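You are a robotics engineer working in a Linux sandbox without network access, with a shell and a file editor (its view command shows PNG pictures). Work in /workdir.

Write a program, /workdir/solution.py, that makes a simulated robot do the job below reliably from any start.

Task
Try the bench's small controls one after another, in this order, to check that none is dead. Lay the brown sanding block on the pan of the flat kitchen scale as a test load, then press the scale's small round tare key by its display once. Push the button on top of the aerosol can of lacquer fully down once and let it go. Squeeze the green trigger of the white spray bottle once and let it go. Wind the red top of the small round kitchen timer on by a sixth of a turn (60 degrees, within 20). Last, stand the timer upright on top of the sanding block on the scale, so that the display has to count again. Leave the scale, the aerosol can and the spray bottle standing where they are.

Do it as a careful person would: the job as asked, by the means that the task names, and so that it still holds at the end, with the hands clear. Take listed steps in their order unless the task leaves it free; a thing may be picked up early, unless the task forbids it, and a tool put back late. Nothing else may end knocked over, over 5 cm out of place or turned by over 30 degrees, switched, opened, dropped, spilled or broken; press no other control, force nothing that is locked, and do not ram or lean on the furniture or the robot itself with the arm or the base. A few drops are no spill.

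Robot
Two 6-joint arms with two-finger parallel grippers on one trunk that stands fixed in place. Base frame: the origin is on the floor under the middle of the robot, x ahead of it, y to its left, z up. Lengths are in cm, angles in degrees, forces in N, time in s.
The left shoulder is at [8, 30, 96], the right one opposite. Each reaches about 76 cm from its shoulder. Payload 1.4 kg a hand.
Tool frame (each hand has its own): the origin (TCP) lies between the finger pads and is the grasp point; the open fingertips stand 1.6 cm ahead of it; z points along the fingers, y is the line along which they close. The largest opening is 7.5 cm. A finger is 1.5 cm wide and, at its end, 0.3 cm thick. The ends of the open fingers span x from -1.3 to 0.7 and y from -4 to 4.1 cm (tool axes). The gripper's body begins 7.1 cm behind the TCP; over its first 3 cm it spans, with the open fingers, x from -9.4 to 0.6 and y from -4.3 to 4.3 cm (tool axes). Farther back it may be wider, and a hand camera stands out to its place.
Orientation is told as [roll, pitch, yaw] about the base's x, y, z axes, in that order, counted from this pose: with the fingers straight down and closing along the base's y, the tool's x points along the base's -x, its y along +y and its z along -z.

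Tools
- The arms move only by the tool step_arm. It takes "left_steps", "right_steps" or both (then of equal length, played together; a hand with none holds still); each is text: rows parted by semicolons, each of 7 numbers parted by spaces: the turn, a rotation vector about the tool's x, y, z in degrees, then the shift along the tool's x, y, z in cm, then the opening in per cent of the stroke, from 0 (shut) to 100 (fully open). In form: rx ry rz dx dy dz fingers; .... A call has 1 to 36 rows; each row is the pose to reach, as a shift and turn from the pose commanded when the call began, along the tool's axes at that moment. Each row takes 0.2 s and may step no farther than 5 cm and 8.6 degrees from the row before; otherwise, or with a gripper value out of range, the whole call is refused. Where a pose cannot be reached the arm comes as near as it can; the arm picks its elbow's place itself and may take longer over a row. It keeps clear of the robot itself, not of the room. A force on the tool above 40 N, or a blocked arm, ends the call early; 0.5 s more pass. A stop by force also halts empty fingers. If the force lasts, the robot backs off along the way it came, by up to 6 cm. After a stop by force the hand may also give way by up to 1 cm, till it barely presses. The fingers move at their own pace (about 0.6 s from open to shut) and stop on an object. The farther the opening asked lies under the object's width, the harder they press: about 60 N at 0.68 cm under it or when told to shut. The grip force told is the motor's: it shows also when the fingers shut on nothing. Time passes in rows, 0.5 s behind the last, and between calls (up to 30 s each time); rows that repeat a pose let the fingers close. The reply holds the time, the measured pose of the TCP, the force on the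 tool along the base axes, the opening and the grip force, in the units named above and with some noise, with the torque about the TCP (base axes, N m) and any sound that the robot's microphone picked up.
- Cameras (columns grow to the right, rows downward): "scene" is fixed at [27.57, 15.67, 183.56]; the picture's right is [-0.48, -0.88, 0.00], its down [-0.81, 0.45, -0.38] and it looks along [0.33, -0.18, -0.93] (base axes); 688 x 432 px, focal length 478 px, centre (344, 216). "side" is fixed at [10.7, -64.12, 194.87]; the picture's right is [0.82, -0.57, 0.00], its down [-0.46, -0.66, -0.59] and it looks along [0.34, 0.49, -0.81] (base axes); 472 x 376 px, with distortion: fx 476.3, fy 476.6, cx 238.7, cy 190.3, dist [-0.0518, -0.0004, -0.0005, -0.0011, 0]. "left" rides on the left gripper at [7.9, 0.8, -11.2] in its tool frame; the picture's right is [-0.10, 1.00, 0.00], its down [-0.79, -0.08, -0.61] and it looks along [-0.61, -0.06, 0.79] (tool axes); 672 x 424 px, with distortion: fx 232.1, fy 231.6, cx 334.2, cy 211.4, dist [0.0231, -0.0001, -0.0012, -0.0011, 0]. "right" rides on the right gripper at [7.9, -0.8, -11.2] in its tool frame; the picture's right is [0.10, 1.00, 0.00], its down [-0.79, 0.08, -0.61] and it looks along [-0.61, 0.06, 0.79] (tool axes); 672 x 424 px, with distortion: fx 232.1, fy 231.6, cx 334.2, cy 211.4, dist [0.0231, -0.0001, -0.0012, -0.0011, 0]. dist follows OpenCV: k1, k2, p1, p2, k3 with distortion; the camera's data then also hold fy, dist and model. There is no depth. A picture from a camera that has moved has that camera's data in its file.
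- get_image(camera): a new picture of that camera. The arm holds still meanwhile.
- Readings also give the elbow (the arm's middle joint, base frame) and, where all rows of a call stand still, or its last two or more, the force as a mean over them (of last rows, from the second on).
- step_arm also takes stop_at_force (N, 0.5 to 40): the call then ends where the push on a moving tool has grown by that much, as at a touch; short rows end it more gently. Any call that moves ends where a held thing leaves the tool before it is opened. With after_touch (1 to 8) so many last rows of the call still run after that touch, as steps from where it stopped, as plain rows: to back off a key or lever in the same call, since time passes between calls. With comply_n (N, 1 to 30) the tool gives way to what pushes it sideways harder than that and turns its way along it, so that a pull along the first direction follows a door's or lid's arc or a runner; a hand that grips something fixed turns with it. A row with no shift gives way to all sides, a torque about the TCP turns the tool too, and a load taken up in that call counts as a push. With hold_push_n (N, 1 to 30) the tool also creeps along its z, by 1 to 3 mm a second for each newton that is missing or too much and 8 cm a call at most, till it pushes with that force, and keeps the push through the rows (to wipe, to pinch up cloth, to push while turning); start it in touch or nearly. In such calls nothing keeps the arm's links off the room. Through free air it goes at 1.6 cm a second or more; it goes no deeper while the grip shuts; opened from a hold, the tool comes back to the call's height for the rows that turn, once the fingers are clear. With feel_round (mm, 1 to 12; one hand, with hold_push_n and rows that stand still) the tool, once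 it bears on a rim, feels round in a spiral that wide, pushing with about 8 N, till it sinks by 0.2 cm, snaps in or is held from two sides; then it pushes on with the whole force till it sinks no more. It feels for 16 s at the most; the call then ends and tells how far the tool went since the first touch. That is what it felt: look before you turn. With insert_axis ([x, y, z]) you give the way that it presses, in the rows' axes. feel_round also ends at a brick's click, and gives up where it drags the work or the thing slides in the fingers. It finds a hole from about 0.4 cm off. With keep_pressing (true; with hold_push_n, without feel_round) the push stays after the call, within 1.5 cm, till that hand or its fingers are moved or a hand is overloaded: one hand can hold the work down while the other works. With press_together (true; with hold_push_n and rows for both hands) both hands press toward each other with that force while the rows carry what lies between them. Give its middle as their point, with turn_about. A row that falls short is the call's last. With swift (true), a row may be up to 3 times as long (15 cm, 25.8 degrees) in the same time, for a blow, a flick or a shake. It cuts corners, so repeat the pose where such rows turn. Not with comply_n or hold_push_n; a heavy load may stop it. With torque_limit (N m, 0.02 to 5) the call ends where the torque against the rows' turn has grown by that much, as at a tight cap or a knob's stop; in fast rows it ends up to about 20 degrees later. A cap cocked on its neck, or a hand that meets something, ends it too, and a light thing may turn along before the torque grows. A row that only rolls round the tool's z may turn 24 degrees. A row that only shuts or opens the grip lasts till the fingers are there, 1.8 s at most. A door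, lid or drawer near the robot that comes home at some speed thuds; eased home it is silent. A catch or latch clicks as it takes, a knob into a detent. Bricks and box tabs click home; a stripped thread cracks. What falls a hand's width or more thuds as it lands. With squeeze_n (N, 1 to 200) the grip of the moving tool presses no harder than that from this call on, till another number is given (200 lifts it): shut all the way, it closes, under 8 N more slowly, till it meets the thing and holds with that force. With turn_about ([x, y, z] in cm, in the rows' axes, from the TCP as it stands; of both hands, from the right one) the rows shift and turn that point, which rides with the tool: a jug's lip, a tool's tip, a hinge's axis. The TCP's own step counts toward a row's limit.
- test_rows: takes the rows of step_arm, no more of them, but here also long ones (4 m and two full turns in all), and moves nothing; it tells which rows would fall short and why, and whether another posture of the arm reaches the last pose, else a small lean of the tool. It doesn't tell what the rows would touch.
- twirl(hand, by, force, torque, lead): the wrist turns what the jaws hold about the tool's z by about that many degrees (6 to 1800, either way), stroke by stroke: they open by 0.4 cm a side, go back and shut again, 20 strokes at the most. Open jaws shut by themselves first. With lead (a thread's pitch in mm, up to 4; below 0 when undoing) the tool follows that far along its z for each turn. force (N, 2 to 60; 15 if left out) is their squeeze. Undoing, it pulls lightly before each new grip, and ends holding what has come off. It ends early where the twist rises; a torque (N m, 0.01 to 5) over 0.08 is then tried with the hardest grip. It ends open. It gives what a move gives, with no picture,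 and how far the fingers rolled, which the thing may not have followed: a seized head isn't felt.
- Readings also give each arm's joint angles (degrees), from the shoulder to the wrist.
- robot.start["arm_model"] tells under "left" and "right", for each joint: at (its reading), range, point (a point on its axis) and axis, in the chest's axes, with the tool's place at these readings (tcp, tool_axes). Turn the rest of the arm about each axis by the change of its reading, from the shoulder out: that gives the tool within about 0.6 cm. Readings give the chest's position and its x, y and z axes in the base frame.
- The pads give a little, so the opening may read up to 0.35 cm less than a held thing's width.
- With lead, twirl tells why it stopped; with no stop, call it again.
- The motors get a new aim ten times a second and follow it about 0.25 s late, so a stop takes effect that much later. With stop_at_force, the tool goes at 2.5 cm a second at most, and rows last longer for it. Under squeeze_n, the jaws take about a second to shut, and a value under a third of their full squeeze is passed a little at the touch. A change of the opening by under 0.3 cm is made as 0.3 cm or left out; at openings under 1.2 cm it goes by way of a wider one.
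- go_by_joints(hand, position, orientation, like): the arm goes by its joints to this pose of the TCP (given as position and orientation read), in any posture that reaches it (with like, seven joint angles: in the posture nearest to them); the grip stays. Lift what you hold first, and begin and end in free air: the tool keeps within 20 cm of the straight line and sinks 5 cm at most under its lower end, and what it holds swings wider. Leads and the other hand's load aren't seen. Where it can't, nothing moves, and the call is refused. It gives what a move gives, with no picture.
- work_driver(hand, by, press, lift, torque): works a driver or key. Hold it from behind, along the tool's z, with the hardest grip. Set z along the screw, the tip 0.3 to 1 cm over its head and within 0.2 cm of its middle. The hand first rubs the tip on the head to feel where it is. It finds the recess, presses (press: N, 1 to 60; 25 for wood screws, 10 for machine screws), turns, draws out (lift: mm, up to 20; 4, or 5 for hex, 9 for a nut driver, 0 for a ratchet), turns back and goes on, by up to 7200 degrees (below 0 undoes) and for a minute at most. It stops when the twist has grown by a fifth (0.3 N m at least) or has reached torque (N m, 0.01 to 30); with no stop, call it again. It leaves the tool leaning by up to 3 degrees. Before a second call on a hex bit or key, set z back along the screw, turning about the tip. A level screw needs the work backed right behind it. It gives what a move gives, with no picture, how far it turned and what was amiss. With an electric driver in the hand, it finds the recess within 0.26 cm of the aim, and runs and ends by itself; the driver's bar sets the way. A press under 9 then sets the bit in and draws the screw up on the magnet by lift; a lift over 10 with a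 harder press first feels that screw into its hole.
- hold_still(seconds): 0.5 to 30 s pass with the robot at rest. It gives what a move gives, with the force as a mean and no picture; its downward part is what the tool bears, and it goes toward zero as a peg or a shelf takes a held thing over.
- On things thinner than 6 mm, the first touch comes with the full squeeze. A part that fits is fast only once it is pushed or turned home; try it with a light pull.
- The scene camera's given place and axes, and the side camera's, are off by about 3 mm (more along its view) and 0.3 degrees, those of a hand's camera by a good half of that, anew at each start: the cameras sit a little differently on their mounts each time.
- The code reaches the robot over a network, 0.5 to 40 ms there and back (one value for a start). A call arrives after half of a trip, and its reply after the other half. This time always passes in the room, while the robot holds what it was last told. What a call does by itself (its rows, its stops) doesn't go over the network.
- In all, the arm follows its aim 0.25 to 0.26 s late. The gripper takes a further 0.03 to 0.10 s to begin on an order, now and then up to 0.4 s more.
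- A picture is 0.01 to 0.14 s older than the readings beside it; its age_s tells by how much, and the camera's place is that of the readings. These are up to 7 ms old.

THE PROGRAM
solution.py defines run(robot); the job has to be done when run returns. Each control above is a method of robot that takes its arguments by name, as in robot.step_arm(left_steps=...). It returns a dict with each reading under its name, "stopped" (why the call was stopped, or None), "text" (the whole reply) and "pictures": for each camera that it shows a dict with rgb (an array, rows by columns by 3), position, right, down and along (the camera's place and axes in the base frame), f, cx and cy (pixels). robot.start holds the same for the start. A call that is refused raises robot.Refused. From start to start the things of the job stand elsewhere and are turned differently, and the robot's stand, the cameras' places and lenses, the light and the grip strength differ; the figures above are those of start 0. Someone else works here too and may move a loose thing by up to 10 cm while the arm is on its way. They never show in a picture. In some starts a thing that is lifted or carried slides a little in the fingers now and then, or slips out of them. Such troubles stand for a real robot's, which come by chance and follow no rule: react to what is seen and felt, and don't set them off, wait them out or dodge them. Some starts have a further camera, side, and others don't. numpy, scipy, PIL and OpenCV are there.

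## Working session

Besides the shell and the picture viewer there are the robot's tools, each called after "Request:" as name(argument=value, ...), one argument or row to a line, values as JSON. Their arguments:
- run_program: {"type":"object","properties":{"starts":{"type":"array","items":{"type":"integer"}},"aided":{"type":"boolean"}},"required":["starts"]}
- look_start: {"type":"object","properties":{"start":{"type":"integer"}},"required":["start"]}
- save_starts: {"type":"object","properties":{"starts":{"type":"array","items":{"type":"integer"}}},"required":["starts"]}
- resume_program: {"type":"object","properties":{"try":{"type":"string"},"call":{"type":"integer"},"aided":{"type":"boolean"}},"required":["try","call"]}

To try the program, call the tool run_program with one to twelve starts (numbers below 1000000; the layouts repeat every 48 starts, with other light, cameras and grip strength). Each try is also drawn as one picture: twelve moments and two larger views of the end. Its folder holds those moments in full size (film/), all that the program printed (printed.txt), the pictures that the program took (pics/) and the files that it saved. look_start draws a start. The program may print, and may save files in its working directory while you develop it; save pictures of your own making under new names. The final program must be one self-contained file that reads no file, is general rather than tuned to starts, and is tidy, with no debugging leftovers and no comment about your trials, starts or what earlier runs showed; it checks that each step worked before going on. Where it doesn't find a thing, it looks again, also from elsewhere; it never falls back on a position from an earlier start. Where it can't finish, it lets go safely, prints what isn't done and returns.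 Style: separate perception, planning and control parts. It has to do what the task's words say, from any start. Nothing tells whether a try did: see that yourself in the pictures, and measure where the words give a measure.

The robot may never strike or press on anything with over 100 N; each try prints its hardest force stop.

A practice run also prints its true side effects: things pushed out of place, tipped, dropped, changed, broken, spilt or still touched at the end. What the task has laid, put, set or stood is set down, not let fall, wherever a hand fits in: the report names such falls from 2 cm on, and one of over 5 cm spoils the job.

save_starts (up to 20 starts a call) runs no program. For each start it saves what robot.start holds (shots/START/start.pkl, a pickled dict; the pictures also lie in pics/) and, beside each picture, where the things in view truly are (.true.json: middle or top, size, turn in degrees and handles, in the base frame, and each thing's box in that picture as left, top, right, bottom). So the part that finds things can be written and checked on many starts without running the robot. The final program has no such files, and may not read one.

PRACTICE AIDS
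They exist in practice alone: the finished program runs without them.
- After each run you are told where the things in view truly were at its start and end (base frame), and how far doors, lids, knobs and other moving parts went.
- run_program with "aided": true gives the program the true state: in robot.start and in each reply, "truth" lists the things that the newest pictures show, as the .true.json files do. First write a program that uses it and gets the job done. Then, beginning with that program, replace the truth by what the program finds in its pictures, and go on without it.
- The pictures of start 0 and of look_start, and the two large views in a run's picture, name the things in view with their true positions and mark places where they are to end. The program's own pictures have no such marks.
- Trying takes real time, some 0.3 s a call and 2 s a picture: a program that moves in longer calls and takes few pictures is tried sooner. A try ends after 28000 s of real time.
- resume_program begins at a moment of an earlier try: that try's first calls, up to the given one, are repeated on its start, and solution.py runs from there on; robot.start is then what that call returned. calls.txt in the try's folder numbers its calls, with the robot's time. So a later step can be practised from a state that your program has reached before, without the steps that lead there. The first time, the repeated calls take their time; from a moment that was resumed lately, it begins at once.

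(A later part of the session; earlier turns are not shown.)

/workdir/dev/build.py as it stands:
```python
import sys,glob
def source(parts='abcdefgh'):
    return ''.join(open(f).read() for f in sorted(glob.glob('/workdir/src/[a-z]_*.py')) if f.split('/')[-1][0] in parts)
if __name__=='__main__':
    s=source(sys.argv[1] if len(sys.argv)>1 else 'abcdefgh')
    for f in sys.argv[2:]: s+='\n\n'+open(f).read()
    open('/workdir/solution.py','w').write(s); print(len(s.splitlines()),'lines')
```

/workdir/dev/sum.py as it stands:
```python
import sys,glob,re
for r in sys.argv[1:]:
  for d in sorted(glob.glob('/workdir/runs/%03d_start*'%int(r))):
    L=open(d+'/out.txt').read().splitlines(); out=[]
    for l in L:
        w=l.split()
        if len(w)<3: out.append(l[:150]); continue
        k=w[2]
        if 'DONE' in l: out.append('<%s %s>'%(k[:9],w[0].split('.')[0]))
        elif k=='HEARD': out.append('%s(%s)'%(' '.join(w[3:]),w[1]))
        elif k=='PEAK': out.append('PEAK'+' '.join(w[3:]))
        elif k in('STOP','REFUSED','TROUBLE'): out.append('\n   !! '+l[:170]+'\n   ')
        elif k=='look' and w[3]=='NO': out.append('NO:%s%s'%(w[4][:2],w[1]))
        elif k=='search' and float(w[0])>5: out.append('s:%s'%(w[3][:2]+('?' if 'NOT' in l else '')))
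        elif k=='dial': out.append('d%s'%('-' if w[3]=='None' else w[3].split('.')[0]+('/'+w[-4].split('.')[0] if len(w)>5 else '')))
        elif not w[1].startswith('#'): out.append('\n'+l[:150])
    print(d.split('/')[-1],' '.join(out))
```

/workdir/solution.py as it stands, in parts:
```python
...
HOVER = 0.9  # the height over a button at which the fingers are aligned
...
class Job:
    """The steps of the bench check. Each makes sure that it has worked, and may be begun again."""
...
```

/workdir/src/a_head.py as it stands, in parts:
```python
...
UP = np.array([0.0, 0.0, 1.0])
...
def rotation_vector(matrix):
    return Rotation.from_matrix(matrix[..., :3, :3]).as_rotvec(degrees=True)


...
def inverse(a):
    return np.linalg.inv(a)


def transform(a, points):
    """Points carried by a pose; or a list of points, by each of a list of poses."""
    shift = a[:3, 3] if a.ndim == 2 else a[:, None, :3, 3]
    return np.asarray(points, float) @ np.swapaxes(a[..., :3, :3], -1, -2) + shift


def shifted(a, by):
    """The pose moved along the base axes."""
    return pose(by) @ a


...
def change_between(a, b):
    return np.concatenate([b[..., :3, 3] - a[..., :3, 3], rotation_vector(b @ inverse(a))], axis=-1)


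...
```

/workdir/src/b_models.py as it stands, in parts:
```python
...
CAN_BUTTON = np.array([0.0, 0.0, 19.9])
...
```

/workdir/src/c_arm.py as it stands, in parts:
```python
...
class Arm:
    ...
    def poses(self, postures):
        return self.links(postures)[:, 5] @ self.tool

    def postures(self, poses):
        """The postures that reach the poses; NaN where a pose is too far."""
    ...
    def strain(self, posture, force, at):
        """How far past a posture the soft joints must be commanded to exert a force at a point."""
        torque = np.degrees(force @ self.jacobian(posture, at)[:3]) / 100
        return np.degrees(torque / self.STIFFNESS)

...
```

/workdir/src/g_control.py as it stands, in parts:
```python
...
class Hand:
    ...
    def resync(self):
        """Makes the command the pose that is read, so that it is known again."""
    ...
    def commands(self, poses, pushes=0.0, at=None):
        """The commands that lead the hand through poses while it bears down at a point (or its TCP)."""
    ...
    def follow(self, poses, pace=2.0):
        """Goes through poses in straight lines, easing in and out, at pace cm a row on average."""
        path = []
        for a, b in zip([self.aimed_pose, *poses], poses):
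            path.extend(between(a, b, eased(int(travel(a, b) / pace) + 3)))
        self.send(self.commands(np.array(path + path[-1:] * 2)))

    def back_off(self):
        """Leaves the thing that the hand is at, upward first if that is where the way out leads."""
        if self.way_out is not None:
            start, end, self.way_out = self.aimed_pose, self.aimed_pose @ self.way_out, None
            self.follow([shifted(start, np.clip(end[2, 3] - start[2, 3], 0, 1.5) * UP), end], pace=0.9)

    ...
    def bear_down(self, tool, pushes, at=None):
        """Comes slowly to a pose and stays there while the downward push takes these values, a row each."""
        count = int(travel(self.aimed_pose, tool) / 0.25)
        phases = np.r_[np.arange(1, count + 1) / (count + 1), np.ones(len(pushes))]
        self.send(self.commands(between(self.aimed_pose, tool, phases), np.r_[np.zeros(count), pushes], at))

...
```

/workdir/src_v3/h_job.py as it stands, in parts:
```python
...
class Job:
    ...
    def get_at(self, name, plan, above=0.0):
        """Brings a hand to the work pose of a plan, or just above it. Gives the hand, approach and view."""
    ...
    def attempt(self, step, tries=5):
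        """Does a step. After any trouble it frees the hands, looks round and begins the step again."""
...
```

Request:
run_program(
  starts=[83,84,85,86,87,88,89,90,91,92,93,95],
  aided=true,
)

```text
start 83: the program ran to its end; ended at 273 s after 131 calls; force stops 0; side effects: none; picture: runs/042_start83/film.png
truly, at the start (base frame, cm): sanding block middle [43.0, 9.0, 81.5], turned -90.0 degrees; kitchen scale pan top [51.8, -5.0, 81.8], turned -90.0 degrees; kitchen scale tare button middle [41.4, -10.5, 81.9], slid to -0.0 (shut 0.0, open 0.2); lacquer spray button middle [60.0, -23.0, 99.2], slid to -0.0 (shut 0.0, open 0.3); spray bottle trigger middle [45.0, -34.9, 102.5], turned to -0.0 degrees (shut 0.0, open 20.0); dial middle [65.5, 10.2, 84.8], turned to 0.0 degrees (shut 0.0, open 355.0); kitchen timer middle [65.5, 10.2, 81.7], turned -12.0 degrees; rubber stamp middle [43.0, 20.0, 83.9], turned -90.0 degrees; spray bottle middle [45.0, -31.3, 93.5], turned 90.0 degrees; middle table drawer middle [56.1, 45.0, 70.1], slid to 0.0 (shut 0.0, open 32.0); kitchen scale middle [50.0, -5.0, 80.9], turned -90.0 degrees; lacquer spray can middle [60.0, -23.0, 89.0], turned -90.0 degrees; right table drawer middle [56.1, -5.5, 70.1], slid to 0.0 (shut 0.0, open 32.0); paint can key middle [65.0, 54.8, 80.3], turned -78.0 degrees
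truly, at the end (base frame, cm): sanding block middle [51.7, -5.1, 83.3], turned -89.0 degrees; kitchen scale pan top [51.8, -5.2, 81.8], turned -89.0 degrees; kitchen scale tare button middle [41.5, -10.9, 81.9], slid to -0.0 (shut 0.0, open 0.2); lacquer spray button middle [60.0, -23.0, 99.2], slid to -0.0 (shut 0.0, open 0.3); spray bottle trigger middle [45.2, -35.2, 102.5], turned to -0.0 degrees (shut 0.0, open 20.0); dial middle [51.7, -5.3, 89.6], turned to 61.5 degrees (shut 0.0, open 355.0); kitchen timer middle [51.7, -5.3, 86.5], turned -63.0 degrees; spray bottle middle [45.1, -31.6, 93.5], turned 92.0 degrees; rubber stamp middle [43.0, 20.0, 83.9], turned -90.0 degrees; lacquer spray can middle [60.0, -23.0, 89.0], turned -90.0 degrees
truly, parts that move: kitchen scale tare button slides from 0 (shut) to 2 (open) mm: -0 at the start, -0 to 2 on the way, -0 at the end; lacquer spray button slides from 0 (shut) to 3 (open) mm: -0 at the start, -0 to -0 on the way, -0 at the end; spray bottle trigger turns from 0 (shut) to 20 (open) degrees: -0 at the start, -0 to 20 on the way, -0 at the end; dial turns from 0 (shut) to 355 (open) degrees: 0 at the start, 0 to 66.2 on the way, 61.5 at the end; middle table drawer slides from 0 (shut) to 320 (open) mm: 0 at the start, 0 to 0 on the way, 0 at the end; right table drawer slides from 0 (shut) to 320 (open) mm: 0 at the start, 0 to 0 on the way, 0 at the end
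All steps are done. The dial was read at 69 degrees.

start 84: the program ran to its end; ended at 433 s after 196 calls; force stops 0; side effects: none; picture: runs/042_start84/film.png
truly, at the start (base frame, cm): sanding block middle [48.0, 9.0, 81.5], turned -90.0 degrees; kitchen scale pan top [56.8, -5.0, 81.8], turned -90.0 degrees; kitchen scale tare button middle [46.4, -10.5, 81.9], slid to -0.0 (shut 0.0, open 0.2); lacquer spray button middle [65.0, -23.0, 99.2], slid to -0.0 (shut 0.0, open 0.3); spray bottle trigger middle [50.0, -34.9, 102.5], turned to -0.0 degrees (shut 0.0, open 20.0); dial middle [56.5, 22.7, 84.8], turned to 0.0 degrees (shut 0.0, open 355.0); kitchen timer middle [56.5, 22.7, 81.7], turned -26.0 degrees; rubber stamp middle [48.0, 20.0, 83.9], turned -90.0 degrees; spray bottle middle [50.0, -31.3, 93.5], turned 90.0 degrees; middle table drawer middle [61.1, 45.0, 70.1], slid to 0.0 (shut 0.0, open 32.0); lacquer spray can middle [65.0, -23.0, 89.0], turned -90.0 degrees; kitchen scale middle [55.0, -5.0, 80.9], turned -90.0 degrees; paint can key middle [70.0, 54.8, 80.3], turned -78.0 degrees; right table drawer middle [61.1, -5.5, 70.1], slid to 0.0 (shut 0.0, open 32.0)
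truly, at the end (base frame, cm): sanding block middle [57.0, -5.0, 83.3], turned -99.0 degrees; kitchen scale pan top [56.8, -5.1, 81.8], turned -89.0 degrees; kitchen scale tare button middle [46.5, -10.7, 81.9], slid to -0.0 (shut 0.0, open 0.2); lacquer spray button middle [65.0, -23.0, 99.2], slid to -0.0 (shut 0.0, open 0.3); spray bottle trigger middle [49.9, -34.9, 102.5], turned to -0.0 degrees (shut 0.0, open 20.0); dial middle [56.9, -5.0, 89.6], turned to 60.5 degrees (shut 0.0, open 355.0); kitchen timer middle [56.9, -5.0, 86.5], turned -94.0 degrees; spray bottle middle [49.9, -31.3, 93.5], turned 89.0 degrees; rubber stamp middle [48.0, 20.0, 83.9], turned -90.0 degrees; lacquer spray can middle [65.0, -23.0, 89.0], turned -90.0 degrees
truly, parts that move: kitchen scale tare button slides from 0 (shut) to 2 (open) mm: -0 at the start, -0 to 2 on the way, -0 at the end; lacquer spray button slides from 0 (shut) to 3 (open) mm: -0 at the start, -0 to -0 on the way, -0 at the end; spray bottle trigger turns from 0 (shut) to 20 (open) degrees: -0 at the start, -0 to 20 on the way, -0 at the end; dial turns from 0 (shut) to 355 (open) degrees: 0 at the start, 0 to 67.6 on the way, 60.5 at the end; middle table drawer slides from 0 (shut) to 320 (open) mm: 0 at the start, 0 to 0 on the way, 0 at the end; right table drawer slides from 0 (shut) to 320 (open) mm: 0 at the start, 0 to 0 on the way, 0 at the end
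All steps are done. The dial was read at 67 degrees.

start 85: the program ran to its end; ended at 288 s after 135 calls; force stops 0; side effects: none; picture: runs/042_start85/film.png
truly, at the start (base frame, cm): sanding block middle [50.3, 10.4, 81.5], turned 160.0 degrees; kitchen scale pan top [61.8, -5.0, 81.8], turned -90.0 degrees; kitchen scale tare button middle [51.4, -10.5, 81.9], slid to -0.0 (shut 0.0, open 0.2); lacquer spray button middle [70.0, -23.0, 99.2], slid to -0.0 (shut 0.0, open 0.3); spray bottle trigger middle [55.0, -34.9, 102.5], turned to -0.0 degrees (shut 0.0, open 20.0); dial middle [64.0, 16.7, 84.8], turned to 0.0 degrees (shut 0.0, open 355.0); kitchen timer middle [64.0, 16.7, 81.7], turned -80.0 degrees; rubber stamp middle [53.0, 20.0, 83.9], turned -90.0 degrees; spray bottle middle [55.0, -31.3, 93.5], turned 90.0 degrees; middle table drawer middle [66.1, 45.0, 70.1], slid to 0.0 (shut 0.0, open 32.0); kitchen scale middle [60.0, -5.0, 80.9], turned -90.0 degrees; lacquer spray can middle [70.0, -23.0, 89.0], turned -90.0 degrees; paint can key middle [75.0, 54.8, 80.3], turned -78.0 degrees
truly, at the end (base frame, cm): sanding block middle [62.3, -4.9, 83.3], turned 150.0 degrees; kitchen scale pan top [61.8, -5.0, 81.8], turned -90.0 degrees; kitchen scale tare button middle [51.4, -10.5, 81.9], slid to -0.0 (shut 0.0, open 0.2); lacquer spray button middle [70.0, -23.0, 99.2], slid to -0.0 (shut 0.0, open 0.3); spray bottle trigger middle [54.9, -35.0, 102.5], turned to -0.0 degrees (shut 0.0, open 20.0); dial middle [62.5, -4.7, 89.6], turned to 62.5 degrees (shut 0.0, open 355.0); kitchen timer middle [62.5, -4.7, 86.5], turned -63.0 degrees; spray bottle middle [54.9, -31.3, 93.5], turned 89.0 degrees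; rubber stamp middle [53.0, 20.0, 83.9], turned -90.0 degrees; lacquer spray can middle [70.0, -23.0, 89.0], turned -90.0 degrees
truly, parts that move: kitchen scale tare button slides from 0 (shut) to 2 (open) mm: -0 at the start, -0 to 2 on the way, -0 at the end; lacquer spray button slides from 0 (shut) to 3 (open) mm: -0 at the start, -0 to -0 on the way, -0 at the end; spray bottle trigger turns from 0 (shut) to 20 (open) degrees: -0 at the start, -0 to 20 on the way, -0 at the end; dial turns from 0 (shut) to 355 (open) degrees: 0 at the start, 0 to 67.1 on the way, 62.5 at the end; middle table drawer slides from 0 (shut) to 320 (open) mm: 0 at the start, 0 to 0 on the way, 0 at the end; right table drawer slides from 0 (shut) to 320 (open) mm: 0 at the start, 0 to 0 on the way, 0 at the end
All steps are done. The dial was read at 66 degrees.

start 86: the program ran to its end; ended at 497 s after 252 calls; force stops 0; side effects: none; picture: runs/042_start86/film.png
truly, at the start (base frame, cm): sanding block middle [55.5, 13.9, 81.5], turned 172.0 degrees; kitchen scale pan top [61.8, 0.0, 81.8], turned -90.0 degrees; kitchen scale tare button middle [51.4, -5.5, 81.9], slid to -0.0 (shut 0.0, open 0.2); lacquer spray button middle [70.0, -18.0, 99.2], slid to -0.0 (shut 0.0, open 0.3); spray bottle trigger middle [55.0, -29.9, 102.5], turned to -0.0 degrees (shut 0.0, open 20.0); dial middle [66.8, 19.7, 84.8], turned to 0.0 degrees (shut 0.0, open 355.0); kitchen timer middle [66.8, 19.7, 81.7], turned 162.0 degrees; rubber stamp middle [53.0, 25.0, 83.9], turned -90.0 degrees; spray bottle middle [55.0, -26.3, 93.5], turned 90.0 degrees; kitchen scale middle [60.0, 0.0, 80.9], turned -90.0 degrees; middle table drawer middle [66.1,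 50.0, 70.1], slid to 0.0 (shut 0.0, open 32.0); lacquer spray can middle [70.0, -18.0, 89.0], turned -90.0 degrees; right table drawer middle [66.1, -0.5, 70.1], slid to 0.0 (shut 0.0, open 32.0)
truly, at the end (base frame, cm): sanding block middle [62.3, -0.1, 83.3], turned 161.0 degrees; kitchen scale pan top [61.8, 0.0, 81.8], turned -90.0 degrees; kitchen scale tare button middle [51.4, -5.5, 81.9], slid to -0.0 (shut 0.0, open 0.2); lacquer spray button middle [70.0, -18.0, 99.2], slid to -0.0 (shut 0.0, open 0.3); spray bottle trigger middle [55.0, -30.0, 102.5], turned to -0.0 degrees (shut 0.0, open 20.0); dial middle [62.3, -0.1, 89.6], turned to 61.7 degrees (shut 0.0, open 355.0); kitchen timer middle [62.3, -0.1, 86.5], turned -64.0 degrees; spray bottle middle [55.0, -26.3, 93.5], turned 90.0 degrees; rubber stamp middle [53.0, 25.0, 83.9], turned -90.0 degrees
truly, parts that move: kitchen scale tare button slides from 0 (shut) to 2 (open) mm: -0 at the start, -0 to 2 on the way, -0 at the end; lacquer spray button slides from 0 (shut) to 3 (open) mm: -0 at the start, -0 to -0 on the way, -0 at the end; spray bottle trigger turns from 0 (shut) to 20 (open) degrees: -0 at the start, -0 to 20 on the way, -0 at the end; dial turns from 0 (shut) to 355 (open) degrees: 0 at the start, 0 to 66.5 on the way, 61.7 at the end; middle table drawer slides from 0 (shut) to 320 (open) mm: 0 at the start, 0 to 0 on the way, 0 at the end; right table drawer slides from 0 (shut) to 320 (open) mm: 0 at the start, 0 to 0 on the way, 0 at the end
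All steps are done. The dial was read at 65 degrees.

start 87: the program ran to its end; ended at 366 s after 180 calls; force stops 0; side effects: none; picture: runs/042_start87/film.png
truly, at the start (base frame, cm): sanding block middle [41.1, 9.6, 81.5], turned 17.0 degrees; kitchen scale pan top [51.8, -5.0, 81.8], turned -90.0 degrees; kitchen scale tare button middle [41.4, -10.5, 81.9], slid to -0.0 (shut 0.0, open 0.2); lacquer spray button middle [60.0, -23.0, 99.2], slid to -0.0 (shut 0.0, open 0.3); spray bottle trigger middle [45.0, -34.9, 102.5], turned to -0.0 degrees (shut 0.0, open 20.0); dial middle [65.4, 13.1, 84.8], turned to 0.0 degrees (shut 0.0, open 355.0); kitchen timer middle [65.4, 13.1, 81.7], turned -179.0 degrees; rubber stamp middle [43.0, 20.0, 83.9], turned -90.0 degrees; spray bottle middle [45.0, -31.3, 93.5], turned 90.0 degrees; kitchen scale middle [50.0, -5.0, 80.9], turned -90.0 degrees; middle table drawer middle [56.1, 45.0, 70.1], slid to 0.0 (shut 0.0, open 32.0); lacquer spray can middle [60.0, -23.0, 89.0], turned -90.0 degrees; right table drawer middle [56.1, -5.5, 70.1], slid to 0.0 (shut 0.0, open 32.0); paint can key middle [65.0, 54.8, 80.3], turned -78.0 degrees
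truly, at the end (base frame, cm): sanding block middle [51.8, -5.3, 83.3], turned 20.0 degrees; kitchen scale pan top [51.8, -5.0, 81.8], turned -90.0 degrees; kitchen scale tare button middle [41.4, -10.5, 81.9], slid to -0.0 (shut 0.0, open 0.2); lacquer spray button middle [60.0, -23.0, 99.2], slid to -0.0 (shut 0.0, open 0.3); spray bottle trigger middle [45.0, -35.2, 102.5], turned to -0.0 degrees (shut 0.0, open 20.0); dial middle [51.3, -5.5, 89.6], turned to 61.8 degrees (shut 0.0, open 355.0); kitchen timer middle [51.3, -5.5, 86.5], turned -60.0 degrees; spray bottle middle [45.0, -31.5, 93.5], turned 90.0 degrees; rubber stamp middle [43.0, 20.0, 83.9], turned -90.0 degrees; lacquer spray can middle [60.0, -23.0, 89.0], turned -90.0 degrees
truly, parts that move: kitchen scale tare button slides from 0 (shut) to 2 (open) mm: -0 at the start, -0 to 2 on the way, -0 at the end; lacquer spray button slides from 0 (shut) to 3 (open) mm: -0 at the start, -0 to -0 on the way, -0 at the end; spray bottle trigger turns from 0 (shut) to 20 (open) degrees: -0 at the start, -0 to 20 on the way, -0 at the end; dial turns from 0 (shut) to 355 (open) degrees: 0 at the start, 0 to 66.6 on the way, 61.8 at the end; middle table drawer slides from 0 (shut) to 320 (open) mm: 0 at the start, 0 to 0 on the way, 0 at the end; right table drawer slides from 0 (shut) to 320 (open) mm: 0 at the start, 0 to 0 on the way, 0 at the end
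All steps are done. The dial was read at 71 degrees.

start 88: the program ran to its end; ended at 319 s after 140 calls; force stops 0; side effects: none; picture: runs/042_start88/film.png
truly, at the start (base frame, cm): sanding block middle [38.7, 20.9, 81.5], turned -1.0 degrees; kitchen scale pan top [51.8, 5.0, 81.8], turned -90.0 degrees; kitchen scale tare button middle [41.4, -0.5, 81.9], slid to -0.0 (shut 0.0, open 0.2); lacquer spray button middle [60.0, -13.0, 99.2], slid to -0.0 (shut 0.0, open 0.3); spray bottle trigger middle [45.0, -24.9, 102.5], turned to -0.0 degrees (shut 0.0, open 20.0); dial middle [51.8, 20.8, 84.8], turned to 0.0 degrees (shut 0.0, open 355.0); kitchen timer middle [51.8, 20.8, 81.7], turned 127.0 degrees; rubber stamp middle [43.0, 30.0, 83.9], turned -90.0 degrees; spray bottle middle [45.0, -21.3, 93.5], turned 90.0 degrees; lacquer spray can middle [60.0, -13.0, 89.0], turned -90.0 degrees; kitchen scale middle [50.0, 5.0, 80.9], turned -90.0 degrees; right table drawer middle [56.1, 4.5, 70.1], slid to 0.0 (shut 0.0, open 32.0); middle table drawer middle [56.1, 55.0, 70.1], slid to 0.0 (shut 0.0, open 32.0)
truly, at the end (base frame, cm): sanding block middle [51.7, 4.7, 83.3], turned 0.0 degrees; kitchen scale pan top [51.8, 5.0, 81.8], turned -90.0 degrees; kitchen scale tare button middle [41.4, -0.5, 81.9], slid to -0.0 (shut 0.0, open 0.2); lacquer spray button middle [60.0, -13.0, 99.2], slid to -0.0 (shut 0.0, open 0.3); spray bottle trigger middle [45.1, -25.1, 102.5], turned to -0.0 degrees (shut 0.0, open 20.0); dial middle [51.8, 4.8, 89.6], turned to 63.0 degrees (shut 0.0, open 355.0); kitchen timer middle [51.8, 4.8, 86.5], turned -55.0 degrees; spray bottle middle [45.0, -21.4, 93.5], turned 91.0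 degrees; rubber stamp middle [43.0, 30.0, 83.9], turned -90.0 degrees; lacquer spray can middle [60.0, -13.0, 89.0], turned -90.0 degrees; kitchen scale middle [50.0, 5.0, 80.9], turned -90.0 degrees
truly, parts that move: kitchen scale tare button slides from 0 (shut) to 2 (open) mm: -0 at the start, -0 to 2 on the way, -0 at the end; lacquer spray button slides from 0 (shut) to 3 (open) mm: -0 at the start, -0 to -0 on the way, -0 at the end; spray bottle trigger turns from 0 (shut) to 20 (open) degrees: -0 at the start, -0 to 20 on the way, -0 at the end; dial turns from 0 (shut) to 355 (open) degrees: 0 at the start, 0 to 67.1 on the way, 63 at the end; right table drawer slides from 0 (shut) to 320 (open) mm: 0 at the start, 0 to 0 on the way, 0 at the end; middle table drawer slides from 0 (shut) to 320 (open) mm: 0 at the start, 0 to 0 on the way, 0 at the end
All steps are done. The dial was read at 66 degrees.

start 89: the program ran to its end; ended at 261 s after 117 calls; force stops 0; side effects: none; picture: runs/042_start89/film.png
truly, at the start (base frame, cm): sanding block middle [43.2, 20.7, 81.5], turned -11.0 degrees; kitchen scale pan top [51.8, 5.0, 81.8], turned -90.0 degrees; kitchen scale tare button middle [41.4, -0.5, 81.9], slid to -0.0 (shut 0.0, open 0.2); lacquer spray button middle [60.0, -13.0, 99.2], slid to -0.0 (shut 0.0, open 0.3); spray bottle trigger middle [45.0, -24.9, 102.5], turned to -0.0 degrees (shut 0.0, open 20.0); dial middle [58.7, 18.9, 84.8], turned to 0.0 degrees (shut 0.0, open 355.0); kitchen timer middle [58.7, 18.9, 81.7], turned -71.0 degrees; rubber stamp middle [43.0, 30.0, 83.9], turned -90.0 degrees; spray bottle middle [45.0, -21.3, 93.5], turned 90.0 degrees; lacquer spray can middle [60.0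, -13.0, 89.0], turned -90.0 degrees; kitchen scale middle [50.0, 5.0, 80.9], turned -90.0 degrees; right table drawer middle [56.1, 4.5, 70.1], slid to 0.0 (shut 0.0, open 32.0)
truly, at the end (base frame, cm): sanding block middle [51.8, 4.8, 83.3], turned -10.0 degrees; kitchen scale pan top [51.8, 5.0, 81.8], turned -90.0 degrees; kitchen scale tare button middle [41.4, -0.5, 81.9], slid to -0.0 (shut 0.0, open 0.2); lacquer spray button middle [60.0, -13.0, 99.2], slid to -0.0 (shut 0.0, open 0.3); spray bottle trigger middle [45.1, -25.4, 102.5], turned to -0.0 degrees (shut 0.0, open 20.0); dial middle [51.9, 4.7, 89.6], turned to 61.4 degrees (shut 0.0, open 355.0); kitchen timer middle [51.9, 4.7, 86.5], turned -71.0 degrees; spray bottle middle [45.0, -21.8, 93.5], turned 91.0 degrees; rubber stamp middle [43.0, 30.0, 83.9], turned -90.0 degrees; lacquer spray can middle [60.0, -13.0, 89.0], turned -90.0 degrees; kitchen scale middle [50.0, 5.0, 80.9], turned -90.0 degrees
truly, parts that move: kitchen scale tare button slides from 0 (shut) to 2 (open) mm: -0 at the start, -0 to 2 on the way, -0 at the end; lacquer spray button slides from 0 (shut) to 3 (open) mm: -0 at the start, -0 to -0 on the way, -0 at the end; spray bottle trigger turns from 0 (shut) to 20 (open) degrees: -0 at the start, -0 to 20 on the way, -0 at the end; dial turns from 0 (shut) to 355 (open) degrees: 0 at the start, 0 to 65.7 on the way, 61.4 at the end; right table drawer slides from 0 (shut) to 320 (open) mm: 0 at the start, 0 to 0 on the way, 0 at the end; middle table drawer slides from 0 (shut) to 320 (open) mm: 0 at the start, 0 to 0 on the way, 0 at the end
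All steps are done. The dial was read at 65 degrees.

start 90: the program ran to its end; ended at 251 s after 126 calls; force stops 0; side effects: none; picture: runs/042_start90/film.png
truly, at the start (base frame, cm): sanding block middle [48.0, 9.0, 81.5], turned -90.0 degrees; kitchen scale pan top [56.8, -5.0, 81.8], turned -90.0 degrees; kitchen scale tare button middle [46.4, -10.5, 81.9], slid to -0.0 (shut 0.0, open 0.2); lacquer spray button middle [65.0, -23.0, 99.2], slid to -0.0 (shut 0.0, open 0.3); spray bottle trigger middle [50.0, -34.9, 102.5], turned to -0.0 degrees (shut 0.0, open 20.0); dial middle [71.6, 12.5, 84.8], turned to 0.0 degrees (shut 0.0, open 355.0); kitchen timer middle [71.6, 12.5, 81.7], turned -108.0 degrees; rubber stamp middle [48.0, 20.0, 83.9], turned -90.0 degrees; spray bottle middle [50.0, -31.3, 93.5], turned 90.0 degrees; middle table drawer middle [61.1, 45.0, 70.1], slid to 0.0 (shut 0.0, open 32.0); lacquer spray can middle [65.0, -23.0, 89.0], turned -90.0 degrees; kitchen scale middle [55.0, -5.0, 80.9], turned -90.0 degrees; paint can key middle [70.0, 54.8, 80.3], turned -78.0 degrees; right table drawer middle [61.1, -5.5, 70.1], slid to 0.0 (shut 0.0, open 32.0)
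truly, at the end (base frame, cm): sanding block middle [57.3, -5.0, 83.3], turned -110.0 degrees; kitchen scale pan top [56.8, -5.0, 81.8], turned -90.0 degrees; kitchen scale tare button middle [46.4, -10.5, 81.9], slid to -0.0 (shut 0.0, open 0.2); lacquer spray button middle [65.0, -23.0, 99.2], slid to -0.0 (shut 0.0, open 0.3); spray bottle trigger middle [49.9, -35.1, 102.5], turned to -0.0 degrees (shut 0.0, open 20.0); dial middle [57.0, -5.0, 89.6], turned to 52.1 degrees (shut 0.0, open 355.0); kitchen timer middle [57.0, -5.0, 86.5], turned -114.0 degrees; spray bottle middle [49.9, -31.4, 93.5], turned 89.0 degrees; rubber stamp middle [48.0, 20.0, 83.9], turned -90.0 degrees; lacquer spray can middle [65.0, -23.0, 89.0], turned -90.0 degrees
truly, parts that move: kitchen scale tare button slides from 0 (shut) to 2 (open) mm: -0 at the start, -0 to 2 on the way, -0 at the end; lacquer spray button slides from 0 (shut) to 3 (open) mm: -0 at the start, -0 to -0 on the way, -0 at the end; spray bottle trigger turns from 0 (shut) to 20 (open) degrees: -0 at the start, -0 to 20 on the way, -0 at the end; dial turns from 0 (shut) to 355 (open) degrees: 0 at the start, 0 to 58.2 on the way, 52.1 at the end; middle table drawer slides from 0 (shut) to 320 (open) mm: 0 at the start, 0 to 0 on the way, 0 at the end; right table drawer slides from 0 (shut) to 320 (open) mm: 0 at the start, 0 to 0 on the way, 0 at the end
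All steps are done. The dial was read at 63 degrees.

start 91: the program ran to its end; ended at 373 s after 172 calls; force stops 0; side effects: none; picture: runs/042_start91/film.png
truly, at the start (base frame, cm): sanding block middle [39.7, 14.0, 81.5], turned 11.0 degrees; kitchen scale pan top [51.8, 0.0, 81.8], turned -90.0 degrees; kitchen scale tare button middle [41.4, -5.5, 81.9], slid to -0.0 (shut 0.0, open 0.2); lacquer spray button middle [60.0, -18.0, 99.2], slid to -0.0 (shut 0.0, open 0.3); spray bottle trigger middle [45.0, -29.9, 102.5], turned to -0.0 degrees (shut 0.0, open 20.0); dial middle [60.8, 23.2, 84.8], turned to 0.0 degrees (shut 0.0, open 355.0); kitchen timer middle [60.8, 23.2, 81.7], turned -149.0 degrees; rubber stamp middle [43.0, 25.0, 83.9], turned -90.0 degrees; spray bottle middle [45.0, -26.3, 93.5], turned 90.0 degrees; middle table drawer middle [56.1, 50.0, 70.1], slid to 0.0 (shut 0.0, open 32.0); lacquer spray can middle [60.0, -18.0, 89.0], turned -90.0 degrees; kitchen scale middle [50.0, 0.0, 80.9], turned -90.0 degrees; right table drawer middle [56.1, -0.5, 70.1], slid to 0.0 (shut 0.0, open 32.0); paint can key middle [65.0, 59.8, 80.3], turned -78.0 degrees
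truly, at the end (base frame, cm): sanding block middle [51.8, -0.1, 83.3], turned 11.0 degrees; kitchen scale pan top [51.8, 0.0, 81.8], turned -90.0 degrees; kitchen scale tare button middle [41.4, -5.5, 81.9], slid to -0.0 (shut 0.0, open 0.2); lacquer spray button middle [60.0, -18.0, 99.2], slid to -0.0 (shut 0.0, open 0.3); spray bottle trigger middle [44.5, -29.7, 102.5], turned to -0.0 degrees (shut 0.0, open 20.0); dial middle [51.9, -0.2, 89.6], turned to 62.9 degrees (shut 0.0, open 355.0); kitchen timer middle [51.9, -0.2, 86.5], turned -88.0 degrees; spray bottle middle [44.9, -26.0, 93.5], turned 84.0 degrees; rubber stamp middle [43.0, 25.0, 83.9], turned -90.0 degrees; lacquer spray can middle [60.0, -18.0, 89.0], turned -90.0 degrees
truly, parts that move: kitchen scale tare button slides from 0 (shut) to 2 (open) mm: -0 at the start, -0 to 2 on the way, -0 at the end; lacquer spray button slides from 0 (shut) to 3 (open) mm: -0 at the start, -0 to -0 on the way, -0 at the end; spray bottle trigger turns from 0 (shut) to 20 (open) degrees: -0 at the start, -0 to 20 on the way, -0 at the end; dial turns from 0 (shut) to 355 (open) degrees: 0 at the start, 0 to 67.4 on the way, 62.9 at the end; middle table drawer slides from 0 (shut) to 320 (open) mm: 0 at the start, 0 to 0 on the way, 0 at the end; right table drawer slides from 0 (shut) to 320 (open) mm: 0 at the start, 0 to 0 on the way, 0 at the end
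All steps are done. The dial was read at 66 degrees.

start 92: the program ran to its end; ended at 299 s after 147 calls; force stops 0; side effects: none; picture: runs/042_start92/film.png
truly, at the start (base frame, cm): sanding block middle [43.0, 14.0, 81.5], turned -90.0 degrees; kitchen scale pan top [51.8, 0.0, 81.8], turned -90.0 degrees; kitchen scale tare button middle [41.4, -5.5, 81.9], slid to -0.0 (shut 0.0, open 0.2); lacquer spray button middle [60.0, -18.0, 99.2], slid to -0.0 (shut 0.0, open 0.3); spray bottle trigger middle [45.0, -29.9, 102.5], turned to -0.0 degrees (shut 0.0, open 20.0); dial middle [59.5, 26.5, 84.8], turned to 0.0 degrees (shut 0.0, open 355.0); kitchen timer middle [59.5, 26.5, 81.7], turned 29.0 degrees; rubber stamp middle [43.0, 25.0, 83.9], turned -90.0 degrees; spray bottle middle [45.0, -26.3, 93.5], turned 90.0 degrees; middle table drawer middle [56.1, 50.0, 70.1], slid to 0.0 (shut 0.0, open 32.0); lacquer spray can middle [60.0, -18.0, 89.0], turned -90.0 degrees; kitchen scale middle [50.0, 0.0, 80.9], turned -90.0 degrees; right table drawer middle [56.1, -0.5, 70.1], slid to 0.0 (shut 0.0, open 32.0); paint can key middle [65.0, 59.8, 80.3], turned -78.0 degrees
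truly, at the end (base frame, cm): sanding block middle [52.3, 0.0, 83.3], turned -91.0 degrees; kitchen scale pan top [51.8, 0.0, 81.8], turned -90.0 degrees; kitchen scale tare button middle [41.4, -5.5, 81.9], slid to -0.0 (shut 0.0, open 0.2); lacquer spray button middle [60.0, -18.0, 99.2], slid to -0.0 (shut 0.0, open 0.3); spray bottle trigger middle [44.8, -29.8, 102.5], turned to -0.0 degrees (shut 0.0, open 20.0); dial middle [52.3, -0.2, 89.6], turned to 60.4 degrees (shut 0.0, open 355.0); kitchen timer middle [52.3, -0.2, 86.5], turned -30.0 degrees; spray bottle middle [44.9, -26.2, 93.5], turned 88.0 degrees; rubber stamp middle [43.0, 25.0, 83.9], turned -90.0 degrees; lacquer spray can middle [60.0, -18.0, 89.0], turned -90.0 degrees
truly, parts that move: kitchen scale tare button slides from 0 (shut) to 2 (open) mm: -0 at the start, -0 to 2 on the way, -0 at the end; lacquer spray button slides from 0 (shut) to 3 (open) mm: -0 at the start, -0 to -0 on the way, -0 at the end; spray bottle trigger turns from 0 (shut) to 20 (open) degrees: -0 at the start, -0 to 20 on the way, -0 at the end; dial turns from 0 (shut) to 355 (open) degrees: 0 at the start, 0 to 66.7 on the way, 60.4 at the end; middle table drawer slides from 0 (shut) to 320 (open) mm: 0 at the start, 0 to 0 on the way, 0 at the end; right table drawer slides from 0 (shut) to 320 (open) mm: 0 at the start, 0 to 0 on the way, 0 at the end
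All steps are done. The dial was read at 67 degrees.

start 93: the program ran to its end; ended at 378 s after 179 calls; force stops 0; side effects: none; picture: runs/042_start93/film.png
truly, at the start (base frame, cm): sanding block middle [48.0, 9.0, 81.5], turned -90.0 degrees; kitchen scale pan top [56.8, -5.0, 81.8], turned -90.0 degrees; kitchen scale tare button middle [46.4, -10.5, 81.9], slid to -0.0 (shut 0.0, open 0.2); lacquer spray button middle [65.0, -23.0, 99.2], slid to -0.0 (shut 0.0, open 0.3); spray bottle trigger middle [50.0, -34.9, 102.5], turned to -0.0 degrees (shut 0.0, open 20.0); dial middle [70.2, 9.7, 84.8], turned to 0.0 degrees (shut 0.0, open 355.0); kitchen timer middle [70.2, 9.7, 81.7], turned -168.0 degrees; rubber stamp middle [48.0, 20.0, 83.9], turned -90.0 degrees; spray bottle middle [50.0, -31.3, 93.5], turned 90.0 degrees; middle table drawer middle [61.1, 45.0, 70.1], slid to 0.0 (shut 0.0, open 32.0); lacquer spray can middle [65.0, -23.0, 89.0], turned -90.0 degrees; kitchen scale middle [55.0, -5.0, 80.9], turned -90.0 degrees; paint can key middle [70.0, 54.8, 80.3], turned -78.0 degrees; right table drawer middle [61.1, -5.5, 70.1], slid to 0.0 (shut 0.0, open 32.0)
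truly, at the end (base frame, cm): sanding block middle [57.4, -5.1, 83.3], turned -111.0 degrees; kitchen scale pan top [56.8, -5.1, 81.8], turned -90.0 degrees; kitchen scale tare button middle [46.4, -10.6, 81.9], slid to -0.0 (shut 0.0, open 0.2); lacquer spray button middle [65.0, -23.0, 99.2], slid to -0.0 (shut 0.0, open 0.3); spray bottle trigger middle [49.7, -34.9, 102.5], turned to -0.0 degrees (shut 0.0, open 20.0); dial middle [57.4, -5.2, 89.6], turned to 61.1 degrees (shut 0.0, open 355.0); kitchen timer middle [57.4, -5.2, 86.5], turned -84.0 degrees; spray bottle middle [49.9, -31.2, 93.5], turned 87.0 degrees; rubber stamp middle [48.0, 20.0, 83.9], turned -90.0 degrees; lacquer spray can middle [65.0, -23.0, 89.0], turned -90.0 degrees
truly, parts that move: kitchen scale tare button slides from 0 (shut) to 2 (open) mm: -0 at the start, -0 to 2 on the way, -0 at the end; lacquer spray button slides from 0 (shut) to 3 (open) mm: -0 at the start, -0 to -0 on the way, -0 at the end; spray bottle trigger turns from 0 (shut) to 20 (open) degrees: -0 at the start, -0 to 20 on the way, -0 at the end; dial turns from 0 (shut) to 355 (open) degrees: 0 at the start, 0 to 66.1 on the way, 61.1 at the end; middle table drawer slides from 0 (shut) to 320 (open) mm: 0 at the start, 0 to 0 on the way, 0 at the end; right table drawer slides from 0 (shut) to 320 (open) mm: 0 at the start, 0 to 0 on the way, 0 at the end
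All steps are done. The dial was read at 67 degrees.

start 95: the program ran to its end; ended at 343 s after 171 calls; force stops 0; side effects: none; picture: runs/042_start95/film.png
truly, at the start (base frame, cm): sanding block middle [48.0, 9.0, 81.5], turned -90.0 degrees; kitchen scale pan top [56.8, -5.0, 81.8], turned -90.0 degrees; kitchen scale tare button middle [46.4, -10.5, 81.9], slid to -0.0 (shut 0.0, open 0.2); lacquer spray button middle [65.0, -23.0, 99.2], slid to -0.0 (shut 0.0, open 0.3); spray bottle trigger middle [50.0, -34.9, 102.5], turned to -0.0 degrees (shut 0.0, open 20.0); dial middle [70.5, 18.5, 84.8], turned to 0.0 degrees (shut 0.0, open 355.0); kitchen timer middle [70.5, 18.5, 81.7], turned 114.0 degrees; rubber stamp middle [48.0, 20.0, 83.9], turned -90.0 degrees; spray bottle middle [50.0, -31.3, 93.5], turned 90.0 degrees; middle table drawer middle [61.1, 45.0, 70.1], slid to 0.0 (shut 0.0, open 32.0); lacquer spray can middle [65.0, -23.0, 89.0], turned -90.0 degrees; kitchen scale middle [55.0, -5.0, 80.9], turned -90.0 degrees; paint can key middle [70.0, 54.8, 80.3], turned -78.0 degrees; right table drawer middle [61.1, -5.5, 70.1], slid to 0.0 (shut 0.0, open 32.0)
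truly, at the end (base frame, cm): sanding block middle [57.1, -4.7, 83.3], turned -110.0 degrees; kitchen scale pan top [56.8, -5.0, 81.8], turned -90.0 degrees; kitchen scale tare button middle [46.4, -10.5, 81.9], slid to -0.0 (shut 0.0, open 0.2); lacquer spray button middle [65.0, -23.0, 99.2], slid to -0.0 (shut 0.0, open 0.3); spray bottle trigger middle [49.8, -34.9, 102.5], turned to -0.0 degrees (shut 0.0, open 20.0); dial middle [57.0, -5.0, 89.6], turned to 59.5 degrees (shut 0.0, open 355.0); kitchen timer middle [57.0, -5.0, 86.5], turned -39.0 degrees; spray bottle middle [49.9, -31.2, 93.5], turned 88.0 degrees; rubber stamp middle [48.0, 20.0, 83.9], turned -90.0 degrees; lacquer spray can middle [65.0, -23.0, 89.0], turned -90.0 degrees
truly, parts that move: kitchen scale tare button slides from 0 (shut) to 2 (open) mm: -0 at the start, -0 to 2 on the way, -0 at the end; lacquer spray button slides from 0 (shut) to 3 (open) mm: -0 at the start, -0 to -0 on the way, -0 at the end; spray bottle trigger turns from 0 (shut) to 20 (open) degrees: -0 at the start, -0 to 20 on the way, -0 at the end; dial turns from 0 (shut) to 355 (open) degrees: 0 at the start, 0 to 66.7 on the way, 59.5 at the end; middle table drawer slides from 0 (shut) to 320 (open) mm: 0 at the start, 0 to 0 on the way, 0 at the end; right table drawer slides from 0 (shut) to 320 (open) mm: 0 at the start, 0 to 0 on the way, 0 at the end
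All steps are done. The dial was read at 71 degrees.
```

```bash
cd /workdir; cp -r src src_v4; python3 dev/sum.py 42
```

```text
042_start83 s:bl s:ti s:bl s:ti <lay_block 61> click(#41) <press_tar 87> click(#50) <push_can 110> click(#59) <squeeze_t 134> d- d- d2/2 d- d37/35 d9/65 <wind_time 217> s:bl s:ti s:bl s:ti <stand_tim 271>
042_start84 s:bl s:ti s:bl s:ti <lay_block 61> click(#39) <press_tar 82> click(#47) <push_can 103> click(#55) <squeeze_t 126> d- d- d- d1/0 d- d37/34 d- d- d- d- d- d- d- d- d- d- d- d49/50 d- d- d7/66 <wind_time 382> s:bl s:ti s:bl s:ti <stand_tim 431>
042_start85 s:bl s:ti s:bl s:ti <lay_block 69> click(#46) <press_tar 98> click(#54) <push_can 119> click(#62) <squeeze_t 141> d2/0 d31/30 s:st NO:ti#83 d27/26 d53/50 d49/49 d6/66 <wind_time 236> s:bl s:ti s:bl s:ti <stand_tim 286>
042_start86 s:bl s:ti s:bl s:ti <lay_block 61> s:bl NO:sc#46 
   !! 104.4 #53 TROUBLE Failure('the block has not stayed on the scale') bl[55.1, 0.5, 83.3]|160,0 ti[66.8, 19.7, 81.7]|162,0 0.0 -0.0 -0.0 -0.0
    s:bl s:ti click(#82) <press_tar 172> click(#89) <push_can 191> click(#97) <squeeze_t 214> d- d- d- d- d- d- d- d- d- d- d- d- d- d- d0/1 d- d22/23 d- d50/50 d5/66 <wind_time 443> s:bl s:ti s:bl s:ti <stand_tim 495>
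042_start87 s:bl s:ti s:bl s:ti <lay_block 67> click(#43) <press_tar 88> click(#52) <push_can 110> click(#60) <squeeze_t 132> d- d- d- d- d- d- d- d- d0/-0 d- d34/33 d11/66 <wind_time 309> s:bl s:ti s:bl s:ti <stand_tim 363>
042_start88 s:bl s:ti s:bl s:ti <lay_block 63> click(#41) <press_tar 92> click(#50) <push_can 124> click(#58) <squeeze_t 146> d- d- d- d- d- d- d0/-0 d34/34 d33/32 d6/66 <wind_time 272> s:bl s:ti s:bl s:ti <stand_tim 317>
042_start89 s:bl s:ti s:bl s:ti <lay_block 60> click(#40) <press_tar 89> click(#49) <push_can 122> click(#57) <squeeze_t 146> s:ti NO:ti#66 d1/0 d34/34 d34/32 d5/65 <wind_time 212> s:bl s:ti s:bl s:ti <stand_tim 259>
042_start90 s:bl s:ti s:bl s:ti <lay_block 61> click(#42) <press_tar 84> click(#49) <push_can 104> click(#58) <squeeze_t 128> d1/0 d33/32 d36/30 d3/58 <wind_time 184> s:bl s:ti s:bl s:ti <stand_tim 249>
042_start91 s:bl s:ti s:bl s:ti <lay_block 63> click(#41) <press_tar 91> click(#48) <push_can 110> click(#59) <squeeze_t 136> d- d- d- d- d- d- d- d- d- d- d59/0 d- d33/33 d6/67 <wind_time 321> s:bl s:ti s:bl s:ti <stand_tim 371>
042_start92 s:bl s:ti s:bl s:ti <lay_block 60> click(#37) <press_tar 80> click(#44) <push_can 100> click(#52) <squeeze_t 122> s:ti NO:ti#63 d- d- d59/0 d- d34/33 d- d7/64 <wind_time 246> s:bl s:ti s:bl s:ti <stand_tim 297>
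042_start93 s:bl s:ti s:bl s:ti <lay_block 60> click(#39) <press_tar 81> click(#48) <push_can 103> click(#57) <squeeze_t 127> d- s:bo d- d- d- d- d- d- d- d- d- d1/1 d30/32 d33/31 d7/65 <wind_time 323> s:bl s:ti s:bl s:ti <stand_tim 376>
042_start95 s:bl s:ti s:bl s:ti <lay_block 62> click(#41) <press_tar 84> click(#48) <push_can 104> click(#56) <squeeze_t 126> d- d- d- d- d- d- d58/0 d- d30/32 d- d11/65 <wind_time 279> s:bl s:ti s:bl s:ti <stand_tim 340>
```

```bash
cd /workdir; cat > dev/can7.py <<'E'
def _raw(s,commands,**opt):
    rows=[s.command]
    for c in commands:
        ch=change_between(*s.arm.poses([rows[-1],c])); n=1+int(max(np.linalg.norm(ch[:3])/4.5,np.linalg.norm(ch[3:])/7))
        rows.extend(np.linspace(rows[-1],c,n+1)[1:])
    chunk=np.array(rows[1:]); steps=inverse(s.arm.poses(s.command))@s.arm.poses(chunk)
    table=np.c_[rotation_vector(steps),steps[:,:3,3],np.full(len(steps),s.fingers)]
    r=s.robot.step_arm(**{s.name+'_steps':';'.join(' '.join('%.3f'%v for v in row) for row in table)},**opt)
    s.readings.update(r); s.command=chunk[-1]
    return r
def _rep(tag,hand,r,W):
    b=_TRUTH['lacquer spray button']; c=_TRUTH['lacquer spray can']
    extra={k:v for k,v in r.items() if not k.startswith(('left','right','chest','pict','truth','text','time'))}
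    print(tag,'t%.1f'%r['time_s'],'now',b['now'],'bz',b['centre'],'tilt',c['tilt'],'F',r[hand.name+'_ft_force'],'d',(inverse(W)@hand.pose)[:3,3],extra)
def _run(robot):
    job=Job(robot); job.attempt(job.find_things)
    def begin():
        hand,ap,_=job.get_at('can',plan_button,HOVER); P=job.places['can']; W=P@ap.work; at=transform(P,CAN_BUTTON)
        hand.bear_down(W,[1,2,2.5,2.5,2.5],at); return hand,W,at
    def cm(hand,W,at,p): return hand.commands(np.array([W]*len(p)),np.array(p,float),at)
    def lag(hand,W,at,f):
        q=hand.arm.postures(W)[0]; return np.linalg.norm(hand.arm.poses(q+hand.arm.strain(q,-UP*f,at))[0,:3,3]-W[:3,3])
    hand,W,at=begin()
    X=max(f for f in np.arange(2,19.1,.25) if lag(hand,W,at,f)<8.0); print('X',X,'lag19',lag(hand,W,at,19))
    r=_raw(hand,cm(hand,W,at,[8,12,16,19,19,19,19,19,14,X,X])); _rep('ease',hand,r,W)
    if r['stopped']: hand.resync()
    else: hand.bear_down(W,[4,2,2,2],at)
    hand.back_off()
    for tag,p,opt in (('hp',[5,X,X,X,X,X,X,X,X,X,X,X,X,X,X,X,X],dict(hold_push_n=14)),
                      ('hpk',[5,X,X,X,X,X,X,X,X,X,X,X,X,X,X,X,X],dict(hold_push_n=14,keep_pressing=True)),
                      ('hp19',[8,12,16,19,19,19,19,19],dict(hold_push_n=17)),
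                      ('sf',[8,12,16,19,19,19,19,19],dict(stop_at_force=12))):
        hand,W,at=begin()
        if 'hold_push_n' in opt:
            C=hand.arm.poses(hand.command+hand.arm.offsets)[0]; opt['insert_axis']=list(map(float,C[:3,:3].T@-UP))
        try: r=_raw(hand,cm(hand,W,at,p),**opt); _rep(tag,hand,r,W)
        except robot.Refused as e: print(tag,'refused',e)
        r=robot.hold_still(seconds=.5); hand.readings.update(r); _rep('  after',hand,r,W)
        hand.resync(); hand.follow([shifted(W,HOVER*UP)],pace=.7); hand.back_off()
E
python3 dev/build.py abcdefgh dev/wrap.py dev/can7.py
```

```text
1848 lines
```

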